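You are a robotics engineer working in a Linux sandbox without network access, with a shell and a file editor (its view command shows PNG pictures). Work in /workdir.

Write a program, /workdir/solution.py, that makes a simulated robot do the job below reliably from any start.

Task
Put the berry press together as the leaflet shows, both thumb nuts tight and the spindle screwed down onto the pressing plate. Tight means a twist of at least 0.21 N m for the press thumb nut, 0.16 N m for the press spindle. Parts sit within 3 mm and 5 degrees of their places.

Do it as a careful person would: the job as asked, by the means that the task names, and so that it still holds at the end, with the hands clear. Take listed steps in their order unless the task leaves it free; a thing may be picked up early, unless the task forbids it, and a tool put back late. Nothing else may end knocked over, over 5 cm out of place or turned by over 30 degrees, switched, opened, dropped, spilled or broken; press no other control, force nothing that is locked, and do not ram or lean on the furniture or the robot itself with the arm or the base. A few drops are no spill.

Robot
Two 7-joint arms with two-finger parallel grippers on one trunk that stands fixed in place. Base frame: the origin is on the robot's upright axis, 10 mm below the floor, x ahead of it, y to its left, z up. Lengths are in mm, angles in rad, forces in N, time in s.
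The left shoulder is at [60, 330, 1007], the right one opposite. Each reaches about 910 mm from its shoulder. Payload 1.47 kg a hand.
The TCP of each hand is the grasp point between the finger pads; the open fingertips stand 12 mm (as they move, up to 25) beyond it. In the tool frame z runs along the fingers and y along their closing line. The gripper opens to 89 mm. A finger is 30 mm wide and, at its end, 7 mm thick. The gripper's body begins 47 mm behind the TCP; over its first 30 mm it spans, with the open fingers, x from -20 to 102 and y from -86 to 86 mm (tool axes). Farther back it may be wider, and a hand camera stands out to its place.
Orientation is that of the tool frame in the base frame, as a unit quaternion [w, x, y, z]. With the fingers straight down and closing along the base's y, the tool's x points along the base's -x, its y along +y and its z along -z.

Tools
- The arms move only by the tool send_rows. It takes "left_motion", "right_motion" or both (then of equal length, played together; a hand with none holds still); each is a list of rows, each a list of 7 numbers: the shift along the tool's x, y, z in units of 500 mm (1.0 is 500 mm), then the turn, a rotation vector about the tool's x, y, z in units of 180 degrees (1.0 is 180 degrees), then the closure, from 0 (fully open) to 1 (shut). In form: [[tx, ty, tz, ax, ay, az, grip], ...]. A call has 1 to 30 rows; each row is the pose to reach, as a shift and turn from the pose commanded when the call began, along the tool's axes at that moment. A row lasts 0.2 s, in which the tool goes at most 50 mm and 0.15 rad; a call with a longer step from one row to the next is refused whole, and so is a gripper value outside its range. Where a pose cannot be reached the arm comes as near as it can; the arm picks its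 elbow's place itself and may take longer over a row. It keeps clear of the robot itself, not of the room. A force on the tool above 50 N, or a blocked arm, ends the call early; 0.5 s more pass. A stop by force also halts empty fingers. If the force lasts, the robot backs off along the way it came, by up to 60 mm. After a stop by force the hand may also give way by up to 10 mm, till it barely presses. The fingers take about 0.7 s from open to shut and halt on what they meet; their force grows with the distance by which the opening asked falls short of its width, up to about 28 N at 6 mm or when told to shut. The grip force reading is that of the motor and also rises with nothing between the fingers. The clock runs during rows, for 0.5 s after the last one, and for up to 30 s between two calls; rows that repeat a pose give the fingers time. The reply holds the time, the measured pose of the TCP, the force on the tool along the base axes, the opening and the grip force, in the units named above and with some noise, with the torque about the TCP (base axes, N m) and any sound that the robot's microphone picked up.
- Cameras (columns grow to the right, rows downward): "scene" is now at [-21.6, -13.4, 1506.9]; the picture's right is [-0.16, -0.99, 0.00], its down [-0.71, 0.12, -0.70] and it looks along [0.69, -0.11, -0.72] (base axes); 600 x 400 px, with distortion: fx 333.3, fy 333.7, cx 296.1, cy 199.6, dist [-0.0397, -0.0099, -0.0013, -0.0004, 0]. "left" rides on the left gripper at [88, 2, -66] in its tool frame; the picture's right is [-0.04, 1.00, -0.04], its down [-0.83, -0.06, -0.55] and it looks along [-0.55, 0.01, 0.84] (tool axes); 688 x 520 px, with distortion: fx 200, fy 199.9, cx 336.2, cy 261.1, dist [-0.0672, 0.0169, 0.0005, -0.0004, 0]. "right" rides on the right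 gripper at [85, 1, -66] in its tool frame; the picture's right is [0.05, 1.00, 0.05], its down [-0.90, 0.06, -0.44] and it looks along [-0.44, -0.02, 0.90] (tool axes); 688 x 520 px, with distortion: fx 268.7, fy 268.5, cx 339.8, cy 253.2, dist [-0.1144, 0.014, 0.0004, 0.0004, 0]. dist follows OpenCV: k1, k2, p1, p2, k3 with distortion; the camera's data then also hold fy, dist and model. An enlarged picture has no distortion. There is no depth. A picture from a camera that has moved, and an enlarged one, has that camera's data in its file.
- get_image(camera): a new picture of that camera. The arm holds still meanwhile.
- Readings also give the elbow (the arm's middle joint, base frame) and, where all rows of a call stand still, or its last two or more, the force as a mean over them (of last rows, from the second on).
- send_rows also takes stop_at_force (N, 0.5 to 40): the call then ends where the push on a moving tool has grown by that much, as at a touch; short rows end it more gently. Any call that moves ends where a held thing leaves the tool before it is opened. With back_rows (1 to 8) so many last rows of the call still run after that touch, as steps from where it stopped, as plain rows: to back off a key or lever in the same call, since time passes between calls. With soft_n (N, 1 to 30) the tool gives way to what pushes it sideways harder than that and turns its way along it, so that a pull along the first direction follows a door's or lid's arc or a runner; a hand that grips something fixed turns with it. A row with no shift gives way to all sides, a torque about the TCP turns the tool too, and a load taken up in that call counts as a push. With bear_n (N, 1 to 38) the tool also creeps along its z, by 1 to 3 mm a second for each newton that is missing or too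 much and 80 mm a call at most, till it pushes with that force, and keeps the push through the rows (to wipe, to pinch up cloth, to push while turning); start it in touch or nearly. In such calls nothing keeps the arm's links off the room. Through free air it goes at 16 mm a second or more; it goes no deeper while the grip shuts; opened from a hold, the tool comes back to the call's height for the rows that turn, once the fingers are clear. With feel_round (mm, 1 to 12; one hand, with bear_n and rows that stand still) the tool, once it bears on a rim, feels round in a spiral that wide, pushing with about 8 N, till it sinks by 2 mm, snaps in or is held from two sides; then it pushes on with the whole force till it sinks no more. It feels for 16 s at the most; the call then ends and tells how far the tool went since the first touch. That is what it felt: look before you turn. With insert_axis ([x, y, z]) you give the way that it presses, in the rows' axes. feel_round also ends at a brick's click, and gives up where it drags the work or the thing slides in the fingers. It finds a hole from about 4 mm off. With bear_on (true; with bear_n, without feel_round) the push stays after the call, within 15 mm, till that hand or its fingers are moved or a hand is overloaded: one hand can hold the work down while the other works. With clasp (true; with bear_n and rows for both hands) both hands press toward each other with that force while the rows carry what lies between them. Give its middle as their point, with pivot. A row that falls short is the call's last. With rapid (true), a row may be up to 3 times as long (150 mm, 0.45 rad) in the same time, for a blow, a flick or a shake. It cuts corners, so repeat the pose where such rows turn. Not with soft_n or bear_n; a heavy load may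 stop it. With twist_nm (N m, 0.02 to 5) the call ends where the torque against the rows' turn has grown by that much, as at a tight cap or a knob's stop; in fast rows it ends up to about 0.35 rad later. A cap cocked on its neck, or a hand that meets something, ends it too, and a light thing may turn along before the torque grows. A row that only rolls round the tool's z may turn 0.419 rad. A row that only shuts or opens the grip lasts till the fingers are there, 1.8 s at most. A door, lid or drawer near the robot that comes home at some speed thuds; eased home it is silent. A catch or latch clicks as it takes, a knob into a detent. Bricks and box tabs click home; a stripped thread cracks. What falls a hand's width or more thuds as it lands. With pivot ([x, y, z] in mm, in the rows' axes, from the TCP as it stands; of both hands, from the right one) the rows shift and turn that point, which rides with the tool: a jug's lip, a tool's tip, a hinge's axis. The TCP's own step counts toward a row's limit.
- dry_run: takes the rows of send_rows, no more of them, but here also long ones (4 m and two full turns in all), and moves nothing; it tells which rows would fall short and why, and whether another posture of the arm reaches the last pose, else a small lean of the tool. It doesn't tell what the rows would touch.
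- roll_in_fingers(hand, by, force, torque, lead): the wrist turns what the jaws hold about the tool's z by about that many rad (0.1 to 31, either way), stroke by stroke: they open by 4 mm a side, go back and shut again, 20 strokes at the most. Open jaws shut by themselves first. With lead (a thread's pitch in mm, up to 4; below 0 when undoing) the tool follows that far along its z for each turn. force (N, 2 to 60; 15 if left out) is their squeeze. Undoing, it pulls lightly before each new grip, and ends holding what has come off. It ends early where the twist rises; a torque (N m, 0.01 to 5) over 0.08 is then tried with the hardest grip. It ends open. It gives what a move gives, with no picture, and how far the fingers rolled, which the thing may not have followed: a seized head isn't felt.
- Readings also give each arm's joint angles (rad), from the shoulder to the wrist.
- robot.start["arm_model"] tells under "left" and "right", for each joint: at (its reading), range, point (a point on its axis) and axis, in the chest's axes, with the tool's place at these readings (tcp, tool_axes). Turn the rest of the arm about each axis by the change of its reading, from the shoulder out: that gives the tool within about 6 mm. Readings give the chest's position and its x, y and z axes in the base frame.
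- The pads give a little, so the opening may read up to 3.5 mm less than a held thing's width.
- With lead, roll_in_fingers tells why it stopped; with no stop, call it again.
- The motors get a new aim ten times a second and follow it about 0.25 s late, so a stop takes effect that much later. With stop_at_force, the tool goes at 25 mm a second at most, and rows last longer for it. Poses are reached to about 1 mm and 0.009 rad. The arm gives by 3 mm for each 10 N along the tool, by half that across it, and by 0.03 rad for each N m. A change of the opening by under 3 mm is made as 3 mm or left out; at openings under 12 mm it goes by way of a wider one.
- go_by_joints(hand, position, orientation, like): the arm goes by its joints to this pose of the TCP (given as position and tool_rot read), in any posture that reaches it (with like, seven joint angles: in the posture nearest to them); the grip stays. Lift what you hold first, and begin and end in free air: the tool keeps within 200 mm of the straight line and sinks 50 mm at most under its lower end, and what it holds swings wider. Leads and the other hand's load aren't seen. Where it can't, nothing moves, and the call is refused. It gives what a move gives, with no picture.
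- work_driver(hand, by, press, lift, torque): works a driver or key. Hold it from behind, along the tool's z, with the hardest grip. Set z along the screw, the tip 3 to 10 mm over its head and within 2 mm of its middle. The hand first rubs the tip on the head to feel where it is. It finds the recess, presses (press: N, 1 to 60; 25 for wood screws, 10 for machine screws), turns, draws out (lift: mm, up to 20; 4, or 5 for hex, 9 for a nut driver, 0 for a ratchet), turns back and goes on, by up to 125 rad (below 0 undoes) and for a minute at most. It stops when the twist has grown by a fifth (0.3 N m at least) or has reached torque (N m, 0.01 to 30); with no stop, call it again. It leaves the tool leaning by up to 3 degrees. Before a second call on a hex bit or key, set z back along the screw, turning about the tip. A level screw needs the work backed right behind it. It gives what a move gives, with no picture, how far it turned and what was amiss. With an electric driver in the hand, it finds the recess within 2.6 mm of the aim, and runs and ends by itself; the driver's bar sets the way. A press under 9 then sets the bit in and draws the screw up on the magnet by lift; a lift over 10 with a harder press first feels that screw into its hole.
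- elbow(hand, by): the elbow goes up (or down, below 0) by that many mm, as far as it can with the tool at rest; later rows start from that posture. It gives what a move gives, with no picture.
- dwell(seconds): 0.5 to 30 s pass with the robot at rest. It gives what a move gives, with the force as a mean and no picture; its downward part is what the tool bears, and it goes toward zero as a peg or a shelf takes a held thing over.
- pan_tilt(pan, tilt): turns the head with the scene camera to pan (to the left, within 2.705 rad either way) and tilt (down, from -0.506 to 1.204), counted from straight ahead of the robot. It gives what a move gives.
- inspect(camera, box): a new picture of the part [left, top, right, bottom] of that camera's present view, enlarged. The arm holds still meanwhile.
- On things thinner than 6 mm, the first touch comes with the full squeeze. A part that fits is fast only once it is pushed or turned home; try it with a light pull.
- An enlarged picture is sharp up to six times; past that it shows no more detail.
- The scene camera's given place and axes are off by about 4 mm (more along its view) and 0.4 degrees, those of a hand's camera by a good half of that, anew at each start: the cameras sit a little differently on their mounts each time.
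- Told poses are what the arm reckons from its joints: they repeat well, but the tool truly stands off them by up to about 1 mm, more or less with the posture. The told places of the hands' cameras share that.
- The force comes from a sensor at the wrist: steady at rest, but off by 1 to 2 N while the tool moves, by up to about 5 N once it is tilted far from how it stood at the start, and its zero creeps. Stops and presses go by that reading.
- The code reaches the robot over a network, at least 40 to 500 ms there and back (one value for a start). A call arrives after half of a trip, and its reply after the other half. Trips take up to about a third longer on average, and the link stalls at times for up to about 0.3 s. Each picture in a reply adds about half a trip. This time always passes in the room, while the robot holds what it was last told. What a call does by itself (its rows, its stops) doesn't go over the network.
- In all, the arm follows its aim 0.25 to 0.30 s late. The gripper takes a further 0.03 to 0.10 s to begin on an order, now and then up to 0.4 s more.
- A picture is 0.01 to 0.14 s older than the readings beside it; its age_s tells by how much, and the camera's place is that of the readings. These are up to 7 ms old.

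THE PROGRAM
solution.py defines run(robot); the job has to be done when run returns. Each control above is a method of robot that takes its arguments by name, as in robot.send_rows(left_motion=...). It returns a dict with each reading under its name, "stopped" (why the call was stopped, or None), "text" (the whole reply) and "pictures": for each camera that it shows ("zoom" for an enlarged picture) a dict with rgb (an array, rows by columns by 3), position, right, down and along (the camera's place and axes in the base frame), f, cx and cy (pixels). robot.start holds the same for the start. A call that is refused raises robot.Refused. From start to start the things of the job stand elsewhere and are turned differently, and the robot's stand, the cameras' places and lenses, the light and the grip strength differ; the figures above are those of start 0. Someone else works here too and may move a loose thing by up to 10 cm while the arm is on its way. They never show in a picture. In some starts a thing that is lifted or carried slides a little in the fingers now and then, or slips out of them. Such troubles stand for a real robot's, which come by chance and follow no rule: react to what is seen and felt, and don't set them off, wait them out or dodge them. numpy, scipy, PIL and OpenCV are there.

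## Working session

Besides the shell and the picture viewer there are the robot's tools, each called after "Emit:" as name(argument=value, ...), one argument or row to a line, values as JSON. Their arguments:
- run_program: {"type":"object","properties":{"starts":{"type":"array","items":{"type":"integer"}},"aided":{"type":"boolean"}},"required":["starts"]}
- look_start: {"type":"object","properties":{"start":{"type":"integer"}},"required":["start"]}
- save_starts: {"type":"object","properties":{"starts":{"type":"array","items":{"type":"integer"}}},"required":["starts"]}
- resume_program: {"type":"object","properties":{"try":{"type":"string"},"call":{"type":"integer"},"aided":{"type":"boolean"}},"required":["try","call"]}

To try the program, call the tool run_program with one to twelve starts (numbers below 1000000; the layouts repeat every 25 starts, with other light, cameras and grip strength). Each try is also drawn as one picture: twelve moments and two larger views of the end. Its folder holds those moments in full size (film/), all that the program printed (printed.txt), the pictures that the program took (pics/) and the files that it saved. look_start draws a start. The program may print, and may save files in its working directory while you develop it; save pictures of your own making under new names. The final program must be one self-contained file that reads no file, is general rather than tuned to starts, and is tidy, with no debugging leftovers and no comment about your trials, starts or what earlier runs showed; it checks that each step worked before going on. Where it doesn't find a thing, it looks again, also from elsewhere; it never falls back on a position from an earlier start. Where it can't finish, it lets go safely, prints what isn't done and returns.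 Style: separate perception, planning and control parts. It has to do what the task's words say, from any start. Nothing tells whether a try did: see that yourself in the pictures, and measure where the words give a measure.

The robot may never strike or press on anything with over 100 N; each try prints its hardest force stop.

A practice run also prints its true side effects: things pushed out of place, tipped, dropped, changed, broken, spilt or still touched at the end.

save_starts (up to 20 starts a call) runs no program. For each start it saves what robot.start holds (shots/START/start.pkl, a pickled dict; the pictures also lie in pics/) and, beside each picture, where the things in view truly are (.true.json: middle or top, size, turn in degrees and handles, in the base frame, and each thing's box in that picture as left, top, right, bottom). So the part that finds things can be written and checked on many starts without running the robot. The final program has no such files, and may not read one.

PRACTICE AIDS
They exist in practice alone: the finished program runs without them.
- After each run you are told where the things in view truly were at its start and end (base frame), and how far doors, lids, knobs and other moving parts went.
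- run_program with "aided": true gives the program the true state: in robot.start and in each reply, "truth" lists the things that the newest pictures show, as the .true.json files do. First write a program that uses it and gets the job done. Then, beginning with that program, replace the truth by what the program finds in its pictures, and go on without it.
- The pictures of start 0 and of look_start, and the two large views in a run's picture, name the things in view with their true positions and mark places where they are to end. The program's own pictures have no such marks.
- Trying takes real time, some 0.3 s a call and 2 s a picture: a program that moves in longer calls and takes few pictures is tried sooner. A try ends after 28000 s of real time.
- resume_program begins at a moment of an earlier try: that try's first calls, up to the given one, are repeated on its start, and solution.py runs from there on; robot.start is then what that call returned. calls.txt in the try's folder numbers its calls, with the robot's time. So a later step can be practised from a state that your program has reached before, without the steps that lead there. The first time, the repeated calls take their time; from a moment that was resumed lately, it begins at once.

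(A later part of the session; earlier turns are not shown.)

```bash
cd /workdir && cat src/d_planning.py src/e_control.py
```

```text
# ======================================================================================
# Planning: which hand takes a thing how, where it looks from, and which way it goes
# ======================================================================================

LONGEST_STRETCH = 633.0
STRIDE, TURN_STRIDE = 30.0, 0.135


def posture(hand, tools):
    """For tool poses: the arm's stretch from shoulder to wrist, and the wrist's twist, bend and roll."""
    x, z = axis(tools, 0), axis(tools, 2)
    flange = origin(tools) - HAND_LENGTH * z - SHOULDER[hand]
    forearm = unit(flange)
    for _ in range(6):
        out = unit(forearm - dot(forearm, z)[..., None] * z)
        wrist = flange - WRIST_OFFSET * out
        stretch = norm(wrist)
        corner = np.arccos(np.clip((stretch**2 + FOREARM**2 - UPPER_ARM**2) / (2 * stretch * FOREARM), -1, 1))
        slope = (np.arcsin(wrist[..., 2] / stretch) - corner - FOREARM_BEND)[..., None]
        ahead = towards(heading(wrist))
        forearm = ahead * np.cos(slope) + Z * np.sin(slope)
    under = ahead * np.sin(slope) - Z * np.cos(slope)
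    twist = np.arctan2(dot(z, np.cross(forearm, under)), dot(z, under))
    return stretch, twist, angle_between(forearm, z), np.arctan2(dot(x, np.cross(z, out)), dot(x, out))


def strain(hand, tools):
    """How near these tool poses bring the arm to one of its limits: 0 is easy, over 1 is too much."""
    stretch, twist, bend, roll = posture(hand, tools)
    margins = [(LONGEST_STRETCH - stretch) / 30, (stretch - 250) / 60, (110 - abs(twist) / DEG) / 40,
               (bend / DEG - 20) / 15, (158 - abs(roll) / DEG) / 60]
    return np.maximum(1 - np.min(margins, 0), 0)


def eased(hand, tool):
    """The tool pose, leant toward the shoulder if that is needed to reach it."""
    leans = [frame(origin(tool), *apply(turn(angle * DEG * unit(np.cross(origin(tool) - SHOULDER[hand], Z))), tool.T[[2, 0], :3]))
             for angle in range(0, 40, 2)]
    return leans[np.argmax(posture(hand, np.array(leans))[0] < LONGEST_STRETCH)]


def tool_pose(position, yaw, lean=(0, 0, 0)):
    """Fingers down and the tool's x at this heading, then leant by a level rotation vector."""
    return shift(position) @ turn(lean) @ frame((0, 0, 0), -Z, towards(yaw))


def steps(hand, start, goal, stride=STRIDE):
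    """Tool poses from start to goal, one for each row; the wrist rolls the way round that it can."""
    def parts(tool):
        lean, ahead = swing(-Z, axis(tool, 2)), heading(origin(tool) - SHOULDER[hand])
        return np.r_[origin(tool), ahead + wrap(heading(axis(turn(-lean) @ tool, 0)) - ahead), lean]

    begin, change = parts(start), parts(goal) - parts(start)
    count = int(max(norm(change[:3]) / stride, 1.05 * (abs(change[3]) + norm(change[4:])) / TURN_STRIDE)) + 1
    return [tool_pose(part[:3], part[3], part[4:]) for part in begin + np.outer(np.arange(1, count + 1) / count, change)]


def clearance(pose, boxes, cloud, enough):
    """How far the cloud's points stay from boxes that are given in the frame of a pose."""
    points = apply(inverse(pose), cloud)
    for k in (1, 0, 2):
        points = points[(points[:, k] > boxes[:, k, 0].min() - enough) & (points[:, k] < boxes[:, k, 1].max() + enough)]
    outside = [np.maximum(boxes[:, k, :1] - points[:, k], points[:, k] - boxes[:, k, 1:]) for k in range(3)]
    return np.sqrt(sum(np.maximum(part, 0) ** 2 for part in outside).min(initial=enough**2))


def lowest(pose, boxes):
    return (boxes * pose[2, :3, None]).min(2).sum(1).min() + pose[2, 3]


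def cloud_of(things):
    return np.vstack([np.empty((0, 3))] + [thing.skin for thing in things])


def route(hand, start, goal, gap, scene, load=None):
    """Tool poses from start to goal, over the things and no higher than need be; None if there's no way."""
    cloud, bodies = cloud_of(scene.without(load)), [(np.eye(4), hand_boxes(gap))]
    if load:
        bodies.append((inverse(start) @ load.pose, load.size * load.shape.bounds[None]))

    def room(tool):
        return np.array([min(clearance(tool @ grip, boxes, cloud, 22), lowest(tool @ grip, boxes) - scene.table - RAIL_TOP)
                         for grip, boxes in bodies])

    def passable(tools, least):
        _, _, _, roll = posture(hand, np.array(tools))
        return (strain(hand, np.array(tools)).max() < limit and abs(np.diff(roll)).max(initial=0) < 1
                and all((room(tool) >= least - 2).all() for tool in tools))

    limit, at_start, at_goal = max(1.2, strain(hand, start) + 0.1), room(start), room(goal)
    if passable(steps(hand, start, goal, STRIDE / 2), 22 if norm(origin(goal - start)) > 40 else np.minimum(at_start, at_goal)):
        return steps(hand, start, goal)
    for height in np.arange(max(start[2, 3], goal[2, 3]), scene.table + 480, 20):
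        above = [eased(hand, shift(0, 0, height - tool[2, 3]) @ tool) for tool in (start, goal)]
        up, across, down = steps(hand, start, above[0]), steps(hand, *above), steps(hand, above[1], goal)
        if passable(across, 22) and passable(up, 0.7 * at_start) and passable(down, 0.7 * at_goal):
            return up + across + down
    return None


class Grasp:
    """A way to hold a thing, in the thing's own frame.

    The fingers close along one axis and point down, tilted about it. The spot on the thing comes to lie
    so far (bite) behind the fingertips, and so far (aside) from their middle toward their lower edge.
    """

    def __init__(self, width, spare, spot, closing, tilt, bite, aside=0.0, cost=0.0):
        self.width, self.opening, self.tilt = width, width + spare, tilt
        self.cost = cost + abs(tilt) / 30
        along = apply(turn(tilt * DEG * closing), unit(closing * closing[2] - Z))
        across = np.cross(closing, along)
        self.pose = frame(spot + along * (bite - fingertips(width)) + aside * np.sign(across[2]) * across, along, across)
        self.boxes = np.unique(np.vstack([hand_boxes(width), hand_boxes(self.opening)]), axis=0)

    def squared(self, grip):
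        """A thing's pose in the tool frame, once the closing fingers have centred it and turned it square to them."""
        seen = grip @ self.pose
        return frame(origin(seen) * (1, 0, 1), axis(seen, 2) * (1, 0, 1), axis(seen, 0) * (1, 0, 1)) @ inverse(self.pose)


def grasps_of(thing):
    """The ways to hold a thing; the steeply tilted ones only where it has to be set upright."""
    size, lying = thing.size, abs(axis(thing.pose, 2)[2]) < 0.8

    def tilts(gentle, steep=()):
        return sorted({sign * tilt for tilt in gentle + (steep if lying else ()) for sign in (1, -1)})

    if thing.kind == "stave":
        top = (size * STAVE_LENGTH - 13) * Z
        by_faces = [Grasp(10 * size, 12, top, Y, tilt, bite, cost=(13 - bite) / 20)
                    for tilt in tilts((0, 7, 14, 21, 30), (45, 65)) for bite in ((13, 2, -9) if lying else (13,))]
        by_edges = [Grasp(40 * size, 14, top - 20 * Z + 3.3 * np.sign(tilt) * Y, X, tilt, 0, -15) for tilt in tilts((), (45, 58, 70))]
        return by_faces + by_edges
    if thing.kind == "hoop":
        wall, draft = size * np.array([64.2, 0, HOOP_HEIGHT]), unit(X + 0.058 * Z)
        return [Grasp(19.5 * size, 14, wall, side * draft, tilt, 13 - abs(tilt) / 6) for side in (1, -1) for tilt in tilts((0, 8, 16))]
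    if thing.kind == "plate":
        return [Grasp(35.7 * size, 16, (size * PLATE_HEIGHT - 12) * Z, Y, tilt, 14) for tilt in tilts((0, 8, 16, 24), (45, 65))]
    if thing.kind == "beam":
        return [Grasp(32 * size, 18, 2.5 * Z, X, tilt, 0, 15 * (tilt != 0)) for tilt in tilts((0, 10, 20))]
    if thing.kind == "nut":
        return [Grasp(29.5 * size, 16, (3 + abs(tilt) / 9) * Z, Y, tilt, 0, min(abs(tilt) / 3, 8), cost=0.3 * (tilt != 0))
                for tilt in tilts((0, 8, 16, 24, 32), (45,))]
    knob = size * (KNOB_FOOT + 8) * Z
    return [Grasp(47.4 * size, 18, knob, Y, tilt, 11) for tilt in tilts((0, 8, 16, 24, 32), (42, 52, 62, 72, 82))]


def twins(thing):
    """The turns of a thing about its middle that leave it looking the same."""
    count = 2 if thing.kind in ("stave", "beam") else 32
    flips = [np.eye(4), turn(np.pi * X)] if thing.kind == "stave" else [np.eye(4)]
    middle = thing.size * thing.shape.middle[2] * Z
    return np.array([shift(middle) @ flip @ turn(k * 2 * np.pi / count * Z) @ shift(-middle) for flip in flips for k in range(count)])


class Holds:
    """For a thing at one place: what it costs each hand to hold it by each grasp and raise it, and as which twin."""

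    def __init__(self, thing, grasps, others, seat=None):
        self.grasps, self.seat = grasps, seat
        self.costs, self.twins = np.full((len(HANDS), len(grasps)), np.inf), {}
        thing, rise = (thing.at(seat.pose), seat.depth + 12) if seat else (thing, 30)
        turns, floor, cloud = twins(thing), thing.skin[:, 2].min(), cloud_of(others)
        cloud = cloud[norm(cloud - thing.middle) < 350]
        for (h, hand), (g, grasp) in itertools.product(enumerate(HANDS), enumerate(grasps)):
            tools = thing.pose @ turns @ grasp.pose
            effort = np.maximum(strain(hand, tools), strain(hand, shift(rise * Z) @ tools))
            efforts = grasp.cost + effort**2 + abs(posture(hand, tools)[3]) / 20 + 2 * (1 + axis(tools, 2)[:, 2])
            for k in np.argsort(np.where(effort < 1, efforts, np.inf)):
                if effort[k] >= 1 or efforts[k] >= self.costs[h, g]:
                    break
                room = clearance(tools[k], grasp.boxes, cloud, 12) if lowest(tools[k], grasp.boxes) > floor + 0.5 else 0
                cost = efforts[k] + 3 / (1 + room) - 3 / 13
                if room > 0.4 and cost < self.costs[h, g]:
                    self.costs[h, g], self.twins[h, g] = cost, turns[k]


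class Move:
    """The cheapest way to carry a thing to a seat without changing the grip."""

    def __init__(self, source, target):
        costs = source.costs + target.costs
        best = np.unravel_index(costs.argmin(), costs.shape)
        self.cost, self.hand, self.grasp, self.seat = costs[best], HANDS[best[0]], source.grasps[best[1]], target.seat
        self.taken_as, self.put_as = source.twins.get(best), target.twins.get(best)


def rests(thing, scene):
    """Seats where the thing can be stood for a moment, to be taken another way."""
    rack, pan = scene.one("rack"), scene.one("pan")
    if thing.kind == "spindle":
        return [Seat(rack, shift(*SOCKET, BOARD_TOP), SOCKET_TOP - BOARD_TOP)]
    if thing.kind == "stave":
        seats = [Seat(rack, shift(x, y, BOARD_TOP) @ turn(np.pi / 2 * Z), RAIL_TOP - BOARD_TOP) for x in GROOVES for y in (-45, 0, 45)]
    else:
        seats = [Seat(rack, shift(x, y, BOARD_TOP), 0) for x in (0, 45, 90, 185) for y in (-88, 100) if thing.kind == "nut"]
        seats += [Seat(pan, shift(x, y, 0), 0) for x in (-60, 20, 100, 180) for y in (-160, -120, 120, 160)]
    return [seat for seat in seats if scene.depth_on_table(origin(seat.pose)) > thing.shape.radius
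            and overlap(thing.at(shift(3 * Z) @ seat.pose), scene.without(thing, rack)) < -4
            and overlap(thing.at(shift(3 * Z) @ seat.pose), [rack]) < 0 and norm(origin(seat.pose - thing.pose)) > 15]


def plan_move(thing, seat, scene):
    """The next move that brings the thing to its seat, or to a rest from which it can get there."""
    others = scene.without(thing)
    grasps, later_grasps = grasps_of(thing), grasps_of(thing.at(seat.pose))
    source = Holds(thing, grasps, others)
    best = Move(source, Holds(thing, grasps, others, seat))
    total = best.cost
    if total > 6:
        target = Holds(thing, later_grasps, others, seat)
        for rest in rests(thing, scene):
            onward = Move(Holds(thing, later_grasps, others, rest), target).cost + 1
            move = Move(source, Holds(thing, grasps, others, rest)) if onward < total else None
            if move and move.cost + onward < total:
                best, total = move, move.cost + onward
    return best if np.isfinite(total) else None


def pair_up(things, seats, scene):
    """Shares like things out among their seats; gives the pairs, those with a seat that is hard to get at first."""
    grasps, placed = grasps_of(things[0].at(seats[0].pose)), {seat: things[0].at(seat.pose) for seat in seats}
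    sources = [Holds(thing, grasps, scene.without(thing)) for thing in things]
    targets = [Holds(things[0], grasps, scene.without(*things) + [placed[other] for other in seats if other is not seat], seat)
               for seat in seats]
    costs = np.array([[min(Move(source, target).cost, 12) for target in targets] for source in sources])
    pairs = sorted(zip(*linear_sum_assignment(costs)), key=lambda pair: (costs[pair] >= 12, -targets[pair[1]].costs.min()))
    return [(things[row], seats[column]) for row, column in pairs]


def screwing_pose(thing):
    """The hand, the tool pose and the grasp for turning a nut or the spindle about its upright axis."""
    grasp = next(grasp for grasp in grasps_of(thing) if grasp.tilt == 0)
    position = origin(thing.pose @ grasp.pose)
    tools = {hand: tool_pose(position, heading(position - SHOULDER[hand])) for hand in HANDS}
    hand = min(HANDS, key=lambda hand: posture(hand, tools[hand])[0])
    return hand, tools[hand], grasp


def stand_off(hand, tool, grasp, scene, thing):
    """The pose, back along the fingers, from which the open hand goes in to a grasp or to which it withdraws."""
    cloud, poses = cloud_of(scene.without(thing)), [eased(hand, tool @ shift(-back * Z)) for back in (42, 60, 80, 110)]
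    rooms = [min(clearance(shift(rise * Z) @ pose, grasp.boxes, cloud, 7) for rise in (0, 25, 60)) for pose in poses]
    return poses[np.argmax(rooms)]


def viewpoint(hand, mount, start, point, direction, distance, scene):
    """A tool pose from which the hand's camera sees the point from about this direction, and its cost."""
    sight = unit(Z - 0.27 * X)
    ahead, tools = heading(point - SHOULDER[hand]), []
    for yaw, forward, sideways in itertools.product(range(-135, 136, 27), range(-10, 45, 9), range(-30, 31, 10)):
        tool = tool_pose((0, 0, 0), ahead + yaw * DEG, DEG * (sideways * towards(ahead) - forward * towards(ahead + np.pi / 2)))
        tools.append(shift(point - apply(tool, origin(mount) + distance * sight)) @ tool)
    tools = np.array(tools)
    effort = strain(hand, tools)
    costs = (angle_between(-tools[:, :3, :3] @ sight, direction) / (8 * DEG)) ** 2 + effort**2
    costs += angle_between(axis(tools, 0), axis(start, 0)) + angle_between(axis(tools, 2), -Z)
    cloud, boxes = cloud_of(scene.things), hand_boxes(WIDEST)
    for k in np.argsort(costs):
        if effort[k] < 1 and clearance(tools[k], boxes, cloud, 40) > 35 and lowest(tools[k], boxes) > scene.table + 140:
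            return tools[k], costs[k]
    return None, np.inf


def search_spots(near, scene):
    """Spots to look at for a thing: where it is likely to be, then all of the table within reach, nearest first."""
    grid = [np.array([x, y, scene.table + 20]) for x in (450, 620, 790) for y in range(-700, 701, 200)]
    grid = [spot for spot in grid if scene.depth_on_table(spot) > -30 and norm(spot - near) > 70]
    return [np.array([*near[:2], scene.table + 20])] + sorted(grid, key=lambda spot: norm(spot - near))


def waiting_pose(hand):
    """Where a hand waits: out of the other's way, with its camera turned toward the middle of the table."""
    side = np.sign(SHOULDER[hand][1])
    return tool_pose(SHOULDER[hand] + (340, side * 170, 70), side * 80 * DEG, -side * 22 * DEG * X)


def pan_goal(scene):
    """A free place for the pan, on the table and within good reach of both hands."""
    pan = scene.one("pan")
    centre, tree = origin(pan.pose), cKDTree(cloud_of(scene.without(pan))[:, :2])
    places = centre + np.stack(np.meshgrid(np.arange(-360, 1, 8), np.arange(-200, 201, 8), 0), -1).reshape(-1, 3)
    room = np.min([tree.query((places + share * (centre - places))[:, :2])[0] for share in (0, 0.2, 0.4, 0.6)], 0)
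    spans = np.sort([norm((places - SHOULDER[hand])[:, :2]) for hand in HANDS], 0)
    costs = (np.maximum(spans[0] - 570, 0) / 20) ** 2 + (np.maximum(spans[1] - 600, 0) / 45) ** 2 + norm(places - centre) / 200
    costs += (np.maximum(140 * pan.size - room, 0) / 2) ** 2 + (np.maximum(130 - scene.depth_on_table(places), 0) / 25) ** 2
    return places[np.argmin(np.where(scene.depth_on_table(places) > 85 * pan.size, costs, np.inf))]


def plan_tow(pan, goal):
    """The hand and the tool poses that tow the pan by its spout; like a trailer, it swings in behind the hand."""
    def track(end):
        tail, marks = spout + wheelbase * axis(pan.pose, 0), []
        for spot in np.linspace(spout, end, int(norm(end - spout) / 2.4) + 2):
            marks.append((spot, unit(tail - spot)))
            tail = spot + wheelbase * marks[-1][1]
        return marks

    def tools(tilt):
        return [tool_pose(spot, heading(ahead), tilt * DEG * np.cross(ahead, Z)) @ shift(-10 * Z) for spot, ahead in track(end)]

    spout, wheelbase = pan.world(SPOUT), 187 * pan.size
    end = spout + goal - origin(pan.pose)
    for _ in range(8):
        end = end + 0.7 * (goal + pan.size * SPOUT[0] * track(end)[-1][1] - end) * (1, 1, 0)
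    ways = itertools.product(HANDS, map(tools, (10, 15, 20, 25, 30)))
    return min(ways, key=lambda way: strain(way[0], np.array(way[1])).max())


# ======================================================================================
# Control: the robot's calls, and what the hands feel
# ======================================================================================


class Mishap(Exception):
    """A step hasn't gone as planned."""


class Dropped(Mishap):
    """The thing that a hand held has left it."""


class Arm:
    """One arm. Rows count from the pose last commanded, so that pose is kept as its aim."""

    def __init__(self, body, hand):
        self.body, self.hand = body, hand
        self.aim, self.opening = self.pose, self.gap
        self.load = self.grip = None

    def reading(self, name):
        return np.array(self.body.readings[f"{self.hand}_{name}"], float)

    @property
    def pose(self):
        return shift(self.reading("position")) @ turn(Rotation.from_quat(np.roll(self.reading("tool_rot"), -1)).as_rotvec())

    @property
    def gap(self):
        return float(self.reading("finger_gap"))

    def send(self, poses, **options):
        """Goes through these tool poses, one to a row. Gives why it was stopped, or None."""
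        for begin in range(0, len(poses), 20):
            part = poses[begin : begin + 20]
            moves = inverse(self.aim) @ np.array(part)
            closure = np.clip(1 - self.opening / WIDEST, 0, 1)
            rows = [np.r_[origin(move) / 500, rotation_vector(move) / np.pi, closure].tolist() for move in moves]
            reply = self.body.call("send_rows", **{f"{self.hand}_motion": rows}, **options)
            stopped, miss = reply["stopped"], norm(origin(self.pose - part[-1]))
            self.aim = self.pose if stopped or miss > (2.5 if "short" in reply["text"] else 12) else part[-1]
            self.follow_load(stopped)
            if stopped or miss > 12:
                return stopped or "the arm fell short"
        return None

    def follow_load(self, stopped):
        if self.load:
            self.load.pose = self.pose @ self.grip
            if self.gap < 3 or "left the tool" in (stopped or ""):
                kind, self.load = self.load.kind, None
                raise Dropped(f"the {kind} slipped out of the {self.hand} hand")

    def follow(self, poses, **options):
        """Goes through poses in free air."""
        stopped = self.send(poses, **options)
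        if stopped:
            raise Mishap(f"the {self.hand} arm was stopped: {stopped}")

    def move(self, goal, stride=STRIDE, **options):
        self.follow(steps(self.hand, self.aim, goal, stride), **options)

    def travel(self, goal, scene):
        """Goes to a pose by a way that keeps clear of the things."""
        poses = route(self.hand, self.aim, goal, max(self.gap, self.opening), scene, self.load)
        if poses is None:
            raise Mishap(f"the {self.hand} arm has no clear way")
        self.follow(poses)

    def corrected(self, goal):
        """The pose to command, near the present one, so that the measured pose becomes the goal."""
        return goal @ inverse(self.pose) @ self.aim

    def settle(self, goal):
        """Brings the measured pose onto a goal nearby."""
        for _ in range(3):
            miss = inverse(self.pose) @ goal
            if norm(origin(miss)) < 0.3 and norm(rotation_vector(miss)) < 0.15 * DEG:
                break
            poses = steps(self.hand, self.aim, self.corrected(goal), 10)
            self.follow(poses + poses[-1:])

    def feel(self, offset, force, stride=4.0):
        """Moves by an offset, slowly, until it touches something. Tells whether it did."""
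        return self.send(steps(self.hand, self.aim, shift(offset) @ self.aim, stride), stop_at_force=force) is not None

    def reach(self, goal, force):
        """Goes in to a grasp along the fingers, slowly and ready to stop. Gives how far short of it the hand ended."""
        self.settle(goal @ shift(0, 0, max(apply(inverse(goal), origin(self.pose))[2], -110)))
        self.send(steps(self.hand, self.aim, self.corrected(goal), 5), stop_at_force=force)
        return norm(origin(goal - self.pose))

    def jaws(self, opening):
        self.opening = opening
        self.send([self.aim] * 2)

    def hold(self, thing):
        """Notes that the thing, as it now stands, rides with the hand."""
        self.load, self.grip = thing, inverse(self.pose) @ thing.pose

    def release(self, opening):
        self.load = None
        self.jaws(opening)

    def roll(self, angle, lead, torque):
        """Screws what is between the fingers, and ends open. Gives the angle rolled and why it stopped."""
        self.load = None
        reply = self.body.call("roll_in_fingers", hand=self.hand, by=angle, lead=lead, torque=torque)
        self.aim, self.opening = self.pose, self.gap
        return reply.get("fingers rolled", 0.0), reply["stopped"]

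    def unwind(self):
        """Takes the empty hand from free air to its waiting pose by the joints, in the arm's plainest posture."""
        goal = waiting_pose(self.hand)
        self.body.call("go_by_joints", hand=self.hand, position=origin(goal).tolist(), like=[0, -0.4, 0, 1.9, 0, 1.4, 0],
                       orientation=np.roll(Rotation.from_matrix(goal[:3, :3]).as_quat(), 1).tolist())
        self.aim = self.pose

    def solids(self):
        """The hand and the arm's links, as far as they can hide things from a camera."""
        elbow, wrist = self.reading("elbow"), apply(self.pose, -(HAND_LENGTH + 10) * Z)
        links = [drum(58, -50, norm(end - elbow) + 30, frame(elbow, end - elbow, Y), 8) for end in (SHOULDER[self.hand], wrist)]
        return links + [box(*sides, self.pose) for sides in hand_boxes(self.gap)]


class Body:
    """The robot, with its newest readings, its arms and its cameras."""

    def __init__(self, robot):
        self.robot, self.readings = robot, dict(robot.start)
        self.arms = {hand: Arm(self, hand) for hand in HANDS}
        self.cameras = {name: Camera(name, picture, self.carrier(name)) for name, picture in robot.start["pictures"].items()}

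    def call(self, control, **arguments):
        try:
            reply = getattr(self.robot, control)(**arguments)
        except self.robot.Refused as refusal:
            raise Mishap(f"{control} was refused: {refusal}") from refusal
        self.readings.update(reply)
        return reply

    def carrier(self, camera):
        return self.arms[camera].pose if camera in self.arms else np.eye(4)

    def look(self, name, point, radius):
        """An enlarged picture, by this camera, of what lies round a point."""
        camera = self.cameras[name]
        reply = self.call("inspect", camera=name, box=camera.box_round(point, radius, self.carrier(name)))
        return View(camera, reply["pictures"]["zoom"], point, [solid for arm in self.arms.values() for solid in arm.solids()])
```

```bash
cd /workdir && cat src/f_job.py dev/recorder.py dev/tools.py dev/p4.py dev/ed.py dev/x_survey.py
```

```text
# ======================================================================================
# The job
# ======================================================================================


class Lookout:
    """Moves the cameras about, and keeps the scene up to date with what they show."""

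    def __init__(self, body, scene):
        self.body, self.scene = body, scene

    def wait(self, *hands):
        for hand in hands:
            arm, goal = self.body.arms[hand], waiting_pose(hand)
            if norm(origin(arm.pose - goal)) > 10:
                arm.travel(goal, self.scene)
            if arm.opening < WIDEST - 3:
                arm.jaws(WIDEST)

    def turn_of(self, hand):
        """Gives this arm the table to itself."""
        self.wait(*(other for other in HANDS if other != hand))
        return self.body.arms[hand]

    def look_round(self, point, radius, hand=None, rolls=(0, 0, 0)):
        """Views of a point: by the head camera, and from three sides by a hand's."""
        hand = hand or min(HANDS, key=lambda hand: norm(point - SHOULDER[hand]))
        arm, ahead, views = self.turn_of(hand), heading(point - SHOULDER[hand]), []
        for bearing, slant, roll in zip((-115, 180, 115), (0.5, 0.1, 0.5), rolls):
            like, direction = tool_pose(point, ahead + roll * DEG), Z + slant * towards(ahead + bearing * DEG)
            tool, _ = viewpoint(hand, self.body.cameras[hand].mount, like, point, direction, 250 + radius / 2, self.scene)
            if tool is not None:
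                arm.travel(tool, self.scene)
                views.append(self.body.look(hand, point, radius))
        return views or [self.body.look("scene", point, radius)]

    def watch(self, hand, point, radius):
        """Views of a point from where the cameras now are; the working hand's own camera counts most."""
        views = [self.body.look(name, point, radius) for name in (hand, "scene", *(other for other in HANDS if other != hand))]
        views[0].sway, views[2].sway = 0.3, 1.5
        return views

    def find_pan(self):
        """Finds the pan, and from it the table's height and the size of the press."""
        scene, gaze = self.scene, heading(axis(self.body.cameras["scene"].mount, 2))
        for distance, aside in itertools.product((800, 550, 1050), (0, 0.35, -0.35)):
            spot = distance * towards(gaze + aside) + (scene.table + 50) * Z
            glance = self.body.look("scene", spot, 230)
            for guess in glimpse_pan(glance, scene, spot):
                scene.things.append(guess)
                views = self.look_round(guess.middle, 135)
                scene.forget(guess)
                pan = size_up_pan(views, guess)
                if pan.match > SURE["pan"]:
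                    fit(views + [glance], {pan: Play(4, (0.1, 0.1, 2), 0.01)}, [], (10, 6, 4, 2.5, 1.5, 1.2), calibrate=True)
                    scene.table, scene.size = pan.pose[2, 3], pan.size
                    scene.things.append(pan)
                    return
        raise Mishap("the pan was not found")

    def calibrate(self):
        """Finds how far the cameras are off their told places, from views of the pan by all of them."""
        pan = self.scene.one("pan")
        views = [view for hand in reversed(HANDS) for view in self.look_round(pan.middle, 125, hand, (70, 0, -70))]
        self.wait(*HANDS)
        views.append(self.body.look("scene", pan.middle, 125))
        fit(views, {pan: Play(5, (0.1, 0.1, 3), 0.01)}, self.scene.without(pan), (6, 4, 2.5, 1.5, 1.2, 1, 1), calibrate=True)
        for thing in self.scene.without(pan):
            thing.pose, thing.size = shift(0, 0, pan.pose[2, 3] - self.scene.table) @ thing.pose, pan.size
        self.scene.table, self.scene.size = pan.pose[2, 3], pan.size

    def glimpse(self, kind, spots):
        """The likeliest thing of this kind in the head camera's views of these spots."""
        found = [thing for spot, view in spots for thing in search([view], self.scene, kind, spot, 250)]
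        return max(found, key=lambda thing: thing.match, default=None)

    def find_surroundings(self):
        """Finds the rack, the table's edge and the leaflet; gives a spot for the hoop, the plate and the beam."""
        scene, centre = self.scene, origin(self.scene.one("pan").pose)
        self.wait(*HANDS)
        spots = [(spot, self.body.look("scene", spot, 230)) for spot in (centre + (-150, y, 20) for y in (320, -320))]
        rack = self.glimpse("rack", spots)
        behind = (rack.middle if rack else spots[0][0]) + (300, 0, 130)
        leaflet = self.glimpse("leaflet", [(behind, self.body.look("scene", behind, 280))])
        if leaflet and leaflet.match > SURE["leaflet"]:
            scene.things.append(leaflet)
        hints = [self.glimpse(kind, spots) for kind in ("hoop", "plate", "beam")]
        self.find(("rack",), rack.middle if rack else spots[0][0])
        self.wait(*HANDS)
        scene.table_edge, _ = find_table_edge([self.body.look("scene", scene.one("rack").world((-70, -260, 0)), 150)], scene)
        return np.mean([hint.middle for hint in hints if hint and hint.match > 0.7 * SURE[hint.kind]] or [spots[1][0]], 0)

    def find(self, kinds, near):
        """Looks round a place, and then ever farther off, until all things of these kinds are found."""
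        scene = self.scene
        for spot in search_spots(near, scene):
            if not any(map(scene.lacks, kinds)):
                return
            views = self.look_round(spot, 175)
            for kind in filter(scene.lacks, kinds):
                found = search(views, scene, kind, spot, 160, scene.lacks(kind))
                scene.things += [thing for thing in found if thing.match > SURE[kind]]
        if any(map(scene.lacks, kinds)):
            raise Mishap(f"not found: {', '.join(filter(scene.lacks, kinds))}")

    def find_pan_again(self, views=None):
        """Finds the pan near where it is thought to be."""
        pan, others = self.scene.one("pan"), [thing for thing in self.scene.things if thing not in self.scene.fitted]
        views = views or self.look_round(pan.middle, 160)
        found = first(6, sweep(views, [pan.at(pan.pose @ turn(angle * DEG * Z)) for angle in range(-30, 31, 3)], 110))
        for guess in found:
            riders = [thing.at(guess.pose @ pose) for thing, pose in self.scene.fitted.items()]
            fit(views, {guess: resting_play(guess, 4)}, riders + [other for other in others if other is not pan])
        best = by_match(found)[0]
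        if best.match < SURE["pan"]:
            raise Mishap("the pan was lost from view")
        pan.pose = best.pose
        self.scene.follow_pan()

    def measure(self, hand, thing, play, base=None):
        """Brings the thing's pose up to date, together with that of the base that it is on or over."""
        radius = thing.shape.radius + (22 if base else 10)
        views = self.watch(hand, thing.middle - 10 * Z, radius)
        plays = {thing: play, **({base: Play((2, 2, 0.1), (0.02, 0.02, 0.7))} if base else {})}
        fit(views, plays, self.scene.without(*plays), (5, 3.5, 2.5, 1.5, 1, 0.8))
        if base not in self.scene.fitted and thing not in self.scene.fitted:
            self.scene.follow_pan()
        return views


PUSH = {"stave": 6, "hoop": 6, "plate": 5, "beam": 7, "nut": 3, "spindle": 3}  # N
THREADS = {"nut": (1.25, 0.3), "spindle": (3.5, 0.24)}  # pitch, and the twist to reach in N m
HOVER = 7.0


class Job:
    """The steps of the leaflet, each checked before the next."""

    def __init__(self, robot):
        self.body, self.scene = Body(robot), Scene()
        self.lookout = Lookout(self.body, self.scene)

    def survey(self):
        lookout = self.lookout
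        for arm in self.body.arms.values():
            arm.unwind()
        lookout.find_pan()
        lookout.find(("hoop", "plate", "beam"), lookout.find_surroundings())
        self.bring_pan_near()
        lookout.calibrate()
        rack = self.scene.one("rack")
        self.scene.forget(rack)
        lookout.find(("rack", "stave"), rack.world((80, 10, 0)))
        lookout.find(("spindle", "nut"), rack.world((100, 180, 0)))

    def bring_pan_near(self):
        """Tows the pan by its spout to where the hands can work on it from above."""
        pan, goal = self.scene.one("pan"), pan_goal(self.scene)
        for _ in range(4):
            if dot(origin(pan.pose) - goal, axis(pan.pose, 0)) < 20:
                return
            hand, poses = plan_tow(pan, goal)
            arm = self.lookout.turn_of(hand)
            arm.opening = 50
            arm.travel(poses[0] @ shift(-50 * Z), self.scene)
            if arm.reach(poses[0], 8) < 5:
                arm.jaws(0)
                if abs(arm.gap - 23.5 * pan.size) < 4:
                    lifted = [shift(7 * Z) @ pose for pose in poses[:1] * 3 + poses]
                    arm.send(lifted + [shift(5 * Z + 2 * axis(poses[-1], 0)) @ poses[-1]])
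                    moved = arm.pose @ inverse(poses[0]) @ pan.pose
                    pan.pose = frame((*origin(moved)[:2], self.scene.table), Z, axis(moved, 0))
                arm.jaws(50)
            arm.move(arm.aim @ shift(-60 * Z))
            self.lookout.find_pan_again()

    def fit_all(self, kind):
        """Brings all things of a kind to their seats."""
        scene = self.scene
        near = scene.one("pan").middle
        for _ in range(3 * len(scene.seats(kind)) + 6):
            if not scene.free_seats(kind):
                return
            self.lookout.find((kind,), near)
            pairs = pair_up([thing for thing in scene.all(kind) if thing not in scene.fitted], scene.free_seats(kind), scene)
            moves = ((thing, plan_move(thing, seat, scene)) for thing, seat in pairs)
            thing, move = next((pair for pair in moves if pair[1]), (None, None))
            if not move:
                raise Mishap(f"no hand can bring the {kind} to its place")
            try:
                self.put(self.take(thing, move), move)
                self.check_seated(move.hand, thing, move.seat.base)
            except Mishap as mishap:
                print(f"{mishap}; looking again")
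                near = thing.middle
                self.recover(self.body.arms[move.hand], thing, move)
        raise Mishap(f"the {kind} didn't get to its place")

    def take(self, thing, move):
        """Looks at the thing once more, grips it and raises it. Gives the arm."""
        arm, grasp = self.lookout.turn_of(move.hand), move.grasp
        thing.pose, arm.opening = thing.pose @ move.taken_as, grasp.opening
        arm.travel(stand_off(arm.hand, thing.pose @ grasp.pose, grasp, self.scene, thing), self.scene)
        self.lookout.measure(arm.hand, thing, resting_play(thing, 2))
        if thing.match < 0.7 * SURE[thing.kind]:
            raise Mishap(f"the {thing.kind} isn't where it was")
        if arm.reach(thing.pose @ grasp.pose, 5) > 3.5:
            raise Mishap(f"the fingers met something on their way to the {thing.kind}")
        arm.jaws(0)
        if not -3.5 < arm.gap - grasp.width < 2.5:
            raise Mishap(f"the fingers didn't close on the {thing.kind}")
        thing.pose = arm.pose @ grasp.squared(inverse(arm.pose) @ thing.pose)
        arm.hold(thing)
        arm.move(shift(30 * Z) @ arm.aim, 8)
        return arm

    def put(self, arm, move):
        """Carries what the arm holds over the seat, lines it up by sight, lowers it by feel and lets go."""
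        thing, seat = arm.load, move.seat

        def tool(height, aside=(0, 0, 0)):
            return shift(height * Z + aside) @ seat.pose @ move.put_as @ inverse(arm.grip)

        def height():
            return thing.middle[2] - thing.at(seat.pose).middle[2]

        arm.travel(eased(arm.hand, tool(seat.depth + 25)), self.scene)
        arm.move(tool(seat.depth + HOVER + 4), 8)
        for aside in np.vstack([np.zeros((2, 3)), 1.3 * towards(np.array([0, 2, 1, 3]) * np.pi / 2)]):
            self.lookout.measure(arm.hand, thing, Play((2, 0.15, 2), (0.3, 2, 0.3), axes=arm.pose), seat.base)
            arm.hold(thing)
            arm.settle(tool(seat.depth + HOVER - 3, aside))
            for _ in range(3):
                arm.feel(-(height() + 5) * Z, PUSH[thing.kind], 3)
                if not 1.5 < height() < seat.depth - 3:
                    break
            if height() < np.clip(seat.depth / 2, 2.5, 5):
                self.let_go(arm, thing, move.grasp)
                return
            arm.move(shift((seat.depth + HOVER + 4 - height()) * Z) @ arm.aim, 8)
        raise Mishap(f"the {thing.kind} wouldn't go in")

    def let_go(self, arm, thing, grasp):
        arm.release(grasp.opening)
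        arm.move(stand_off(arm.hand, arm.aim, grasp, self.scene, thing), 10)

    def check_seated(self, hand, thing, base):
        """Looks at a thing that has been put down, and notes it as fitted if it sits in one of its seats."""
        self.lookout.measure(hand, thing, Play((1.5, 1.5, 0.3), 1.5), base)
        if thing.match < 0.7 * SURE[thing.kind]:
            raise Mishap(f"the {thing.kind} isn't where it was put")
        for seat in self.scene.free_seats(thing.kind):
            offset = thing.middle - thing.at(seat.pose).middle
            if norm(offset[:2]) < 3 and offset[2] < 4 and abs(axis(thing.pose, 2)[2]) > np.cos(5 * DEG):
                self.scene.note_fitted(thing)

    def recover(self, arm, thing, move):
        """Gets the hand clear after a mishap; the thing has to be found anew."""
        if arm.load:
            raise Mishap("still holding")
        arm.release(move.grasp.opening)
        arm.move(eased(arm.hand, arm.aim @ shift(-40 * Z)), 10)
        self.scene.forget(thing)

    def screw_down(self, thing):
        """Turns a nut or the spindle until it is tight."""
        hand, tool, grasp = screwing_pose(thing)
        arm = self.lookout.turn_of(hand)
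        arm.opening = grasp.opening
        arm.travel(eased(hand, shift(30 * Z) @ tool), self.scene)
        if arm.reach(tool, 4) > 3.5:
            raise Mishap(f"the fingers met something on their way to the {thing.kind}")
        for _ in range(6):
            _, stopped = arm.roll(25, *THREADS[thing.kind])
            if stopped:
                break
        thing.pose = shift(0, 0, arm.pose[2, 3] - tool[2, 3]) @ thing.pose
        self.let_go(arm, thing, grasp)
        self.lookout.measure(hand, thing, Play((1, 1, 3), 1), self.scene.one("beam"))
        self.scene.note_fitted(thing)


def run(robot):
    job = Job(robot)
    job.survey()
    for kind in ("stave", "hoop", "plate", "beam", "nut", "spindle"):
        job.fit_all(kind)
        for thing in job.scene.all(kind) if kind in THREADS else ():
            job.screw_down(thing)
    job.lookout.wait(*HANDS)


# ---------------------------------------------------------------- dev recorder
import pickle, time, traceback, sys
np.set_printoptions(precision=1, suppress=True, linewidth=220)
NAMES = dict(pan='press pan', stave='basket stave', hoop='basket hoop', plate='pressing plate', beam='press beam', nut='press thumb nut', spindle='press spindle', rack='stave board')
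class R: n = 0; body = None; scene = None; truth = []; t0 = time.time(); log = None
def P(*a):
    print(f"[{R.n} {R.body.readings['time'] if R.body else 0:.0f}s]", *a, file=R.log, flush=True)
def desc(t):
    s = f"{t.kind} {t.middle} yaw {np.degrees(heading(axis(t.pose,0))):.1f} tilt {np.degrees(angle_between(axis(t.pose,2),Z)):.1f} s {t.size:.3f} m {t.match:.2f}"
    c = [x for x in R.truth if x['name'] == NAMES.get(t.kind)]
    if c:
        x = min(c, key=lambda x: norm(x['centre'] - t.middle)); s += f" | err {t.middle - x['centre']} true yaw {x['yaw']} tilt {x['tilt']}"
    return s
_print = print
def print(*a, **k):
    _print(*a, **k)
    if 'file' not in k and R.log: P('PRINT', *a)
def where():
    return '>'.join(f.name for f in traceback.extract_stack() if f.name not in ('w', '_look', '_call', 'where', '<listcomp>', 'run', '<module>', '_run_code', '_run_module_as_main'))[-50:]
_call0 = Body.call
def _call(self, control, **a):
    R.body = self
    r = _call0(self, control, **a); R.n += 1; R.last = r
    if r.get('truth'): R.truth = r['truth']['things'] if isinstance(r['truth'], dict) else r['truth']
    if control != 'inspect':
        h = a.get('hand') or ('left' if 'left_motion' in a else 'right')
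        P('   ', control, h, len(a.get(h + '_motion', [])), {k: v for k, v in a.items() if 'motion' not in k and k != 'hand'} or '', r[h + '_position'], 'F', r[h + '_wrist_force'], 'gap', r[h + '_finger_gap'],
          'j567', r[h + '_joint angles'][4:], r.get('fingers rolled', ''), r['stopped'] or '', [l[:200] for l in r['text'].split('\n') if not l.startswith(('time', 'left_', 'right_', 'chest', 'head', 'left joints', 'right joints', 'fingers', 'strokes')) and l and not (r['stopped'] and r['stopped'] in l)] or '')
    return r
Body.call = _call
_send0 = Arm.send
def w(self, poses, **k):
    r = _send0(self, poses, **k); e = origin(self.pose - self.aim)
    if norm(e) > 2: P('      off aim', e, np.degrees(rotation_vector(self.pose @ inverse(self.aim))))
    return r
Arm.send = w
_look0 = Body.look
def _look(self, name, point, radius):
    v = _look0(self, name, point, radius); v.n = R.n
    pic = dict(R.last['pictures']['zoom']); pic['rgb'] = cv2.imencode('.png', pic['rgb'])[1]
    pickle.dump(dict(name=name, pic=pic, point=point, radius=radius, error=self.cameras[name].error, truth=R.truth, where=where(),
                     readings={k: x for k, x in self.readings.items() if k not in ('pictures', 'truth', 'arm_model')},
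                     things=[(t.kind, t.pose, t.size) for t in R.scene.things], table=R.scene.table, size=R.scene.size, edge=R.scene.table_edge), open(f'v{R.n:04d}.pkl', 'wb'))
    P('   look', name, np.array(point), radius, where())
    return v
Body.look = _look
def logged(name, show):
    f = globals()[name]
    def w(*a, **k):
        R.depth = getattr(R, 'depth', 0) + 1; t = time.process_time()
        try: r = f(*a, **k)
        finally: R.depth -= 1
        if not R.depth: P(name, f'{time.process_time() - t:.1f}s', show(r, *a, **k))
        return r
    globals()[name] = w
many = lambda ts: ''.join('\n        ' + desc(t) for t in ts)
logged('search', lambda r, v, sc, kind, *a, **k: f'{kind} {[x.n for x in v]}' + many(r))
logged('glimpse_pan', lambda r, *a: many(r))
logged('size_up_pan', lambda r, *a: many([r]))
logged('fit', lambda r, v, plays, *a, **k: f'{[x.n for x in v]}' + many(plays) + (''.join(f'\n        cam {c.name} {c.error[:3]} {c.error[3:]*1000}' for c in R.body.cameras.values()) if k.get('calibrate') else ''))
logged('find_table_edge', lambda r, *a: f'{origin(r[0])} {np.degrees(heading(axis(r[0],0))):.1f} {r[1]:.2f}')
logged('pan_goal', lambda r, *a: str(r))
logged('plan_move', lambda r, t, *a, **k: desc(t) + (f' -> {r.hand} tilt {r.grasp.tilt} cost {r.cost:.2f} goal {origin(r.seat.pose)} on {r.seat.base.kind}' if r else ' NONE'))
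_scene0 = Scene.__init__
def _scene(self): _scene0(self); R.scene = self
Scene.__init__ = _scene
_run0 = run
def run(robot):
    R.log = open('log.txt', 'w')
    try: _run0(robot)
    except BaseException: P(traceback.format_exc()); print(traceback.format_exc()[-200:])
    try: R.body.look('scene', R.scene.one('pan').middle, 160); P('END', [(t['name'][-5:], t['centre'], t['yaw'], t['tilt']) for t in R.truth])
    except Exception: pass
    pickle.dump(dict(things=[(t.kind, t.pose, t.size) for t in R.scene.things], table=R.scene.table, size=R.scene.size, edge=R.scene.table_edge, errors={n: c.error for n, c in R.body.cameras.items()}), open('end.pkl', 'wb'))
    print(f'real {time.time() - R.t0:.0f}s cpu {time.process_time():.0f}s')
import sys,pickle,glob,time,json; sys.path.insert(0,'/workdir')
import core
from core import *
from mont import mont
np.set_printoptions(precision=1,suppress=True,linewidth=200)
NAMES = dict(pan='press pan', stave='basket stave', hoop='basket hoop', plate='pressing plate', beam='press beam', nut='press thumb nut', spindle='press spindle', rack='stave board')
def rgb(v):
    o=np.float32([[0.58, 0.58, 0.58], [1.2, -1.2, 0], [0.55, 0.55, -1.1]])
    return v.rgb if hasattr(v,'rgb') else np.clip((v.image@np.linalg.inv(o).T)**2/255,0,255).astype(np.uint8)
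def draw(v,things,others=(),k=1.5):
    im=cv2.resize(rgb(v)[...,::-1],None,fx=k,fy=k,interpolation=cv2.INTER_CUBIC)
    for t in things:
        p,_=t.outline(origin(v.pose)); p=p[v.shows(p,[o for o in list(things)+list(others) if o is not t])]
        for u in v.project(p): cv2.circle(im,tuple(int(round(x)) for x in ((u+.5)*k-.5)*16),20,(0,255,0),-1,cv2.LINE_AA,4)
    return im
def crop(v,things,others=(),k=3,r=None):
    t=things[0]; im=draw(v,things,others,k); u=(v.project(t.middle)+.5)*k; h=int(k*(r or 1.3*t.shape.radius)*v.focal/apply(inverse(v.pose),t.middle)[2])
    return cv2.getRectSubPix(im,(2*h,2*h),tuple(map(float,u)))
def desc(t,truth=()):
    s = f"{t.kind} {t.middle} yaw {np.degrees(heading(axis(t.pose,0))):.1f} tilt {np.degrees(angle_between(axis(t.pose,2),Z)):.1f} s {t.size:.3f} m {t.match:.2f}"
    c = [x for x in truth if x['name'] == NAMES.get(t.kind)]
    if c:
        x = min(c, key=lambda x: norm(x['centre'] - t.middle)); s += f" | err {t.middle - x['centre']} true yaw {x['yaw']} tilt {x['tilt']}"
    return s
class Run:
    def __init__(s,name):
        s.dir=glob.glob(f'/workdir/runs/{name}')[0]; s.cams={}
        s.ns=sorted(int(f[-8:-4]) for f in glob.glob(s.dir+'/v????.pkl'))
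    def rec(s,n): return pickle.load(open(f'{s.dir}/v{n:04d}.pkl' if n!='end' else s.dir+'/end.pkl','rb'))
    def view(s,n):
        d=s.rec(n); d['pic']['rgb']=cv2.imdecode(d['pic']['rgb'],1); c=d['name']
        if c not in s.cams: s.cams[c]=Camera(c,d['pic'],np.eye(4))
        s.cams[c].error=d['error'].copy()
        class B: readings=d['readings']
        v=View(s.cams[c],d['pic'],d['point'],[x for h in HANDS for x in Arm(B,h).solids()]); v.rgb=d['pic']['rgb']; v.n=n; v.truth=d['truth']; v.point=d['point']; v.tools={h:Arm(B,h).pose for h in HANDS}; v.where=d['where']
        return v
    def scene(s,n):
        d=s.rec(n); sc=Scene(); sc.things=[Thing(*t) for t in d['things']]; sc.table,sc.size,sc.table_edge=d['table'],d['size'],d['edge']; return sc
# kinematic dry run of the plans on surveyed scenes
from tools import *
import sys
def sim(sc,verbose=True):
    pose={h:waiting_pose(h) for h in HANDS}; out=[]
    for kind in ("stave","hoop","plate","beam","nut","spindle"):
        for it in range(20):
            loose=[t for t in sc.all(kind) if t not in sc.fitted]
            if not loose: break
            t0=time.time()
            for thing,seat in pair_up(loose,sc.free_seats(kind),sc):
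                m=plan_move(thing,seat,sc)
                if m: break
            if not m: out.append(f'{kind} FAIL'); thing.pose=seat.pose; sc.note_fitted(thing); continue
            h=m.hand; thing.pose=thing.pose@m.taken_as; T=thing.pose@m.grasp.pose
            o=[x for x in HANDS if x!=h][0]; bad=''
            if route(o,pose[o],waiting_pose(o),40,sc) is None: bad+=' PARK!'
            pose[o]=waiting_pose(o)
            if route(h,pose[h],stand_off(h,T,m.grasp,sc,thing),m.grasp.opening,sc) is None: bad+=' R1!'
            thing.pose=shift(30*Z)@thing.pose; G=m.seat.pose@m.put_as@m.grasp.pose
            if route(h,shift(30*Z)@T,eased(h,shift((m.seat.depth+25)*Z)@G),m.grasp.width,sc,thing) is None: bad+=' R2!'
            thing.pose=m.seat.pose@m.put_as; pose[h]=stand_off(h,G,m.grasp,sc,thing)
            if m.seat is seat: sc.note_fitted(thing)
            out.append(f"{kind[:2]}:{h[0]}{m.grasp.tilt}/{m.cost:.1f}{'' if m.seat is seat else '(rest)'}{bad}"+(f'[{time.time()-t0:.0f}s]' if time.time()-t0>4 else ''))
        if kind in THREADS:
            for t in sc.all(kind): h,T,g=screwing_pose(t); out.append(f'screw {h[0]}{posture(h,T)[0]:.0f}')
    print(' '.join(out))
if __name__=='__main__':
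  for d in sorted(glob.glob('../runs/019_*'))+['../runs/017_start1']:
    r=Run(d[8:]); sc=r.scene('end')
    ns=[n for n in r.ns if r.rec(n)['where'].endswith('survey>find>look_round')]; ns=ns[6:9]
    sc.forget(*sc.all('nut'),*sc.all('spindle')); v=[r.view(n) for n in ns]
    for k in('spindle','nut'):
        f=search(v,sc,k,v[0].point,160,sc.lacks(k)); sc.things+=f
        for t in f: print('   ',desc(t,v[1].truth))
    print(d); t=time.time(); sim(sc); print(round(time.time()-t))
def sub(p,*pairs):
    p='/workdir/'+p; s=open(p).read()
    for a,b in pairs:
        assert a in s,(p,a); s=s.replace(a,b)
    open(p,'w').write(s)
def between(p,a,b,new):
    p='/workdir/'+p; s=open(p).read(); i=s.index(a); j=s.index(b,i) if b else len(s)
    open(p,'w').write(s[:i]+new+s[j:])

_spots0 = search_spots
def search_spots(near, scene): return _spots0(near, scene)[:2]
_find0 = Lookout.find
def w(self, *a):
    try: _find0(self, *a)
    except Mishap as e: P('MISHAP', e); print(e)
Lookout.find = w
```

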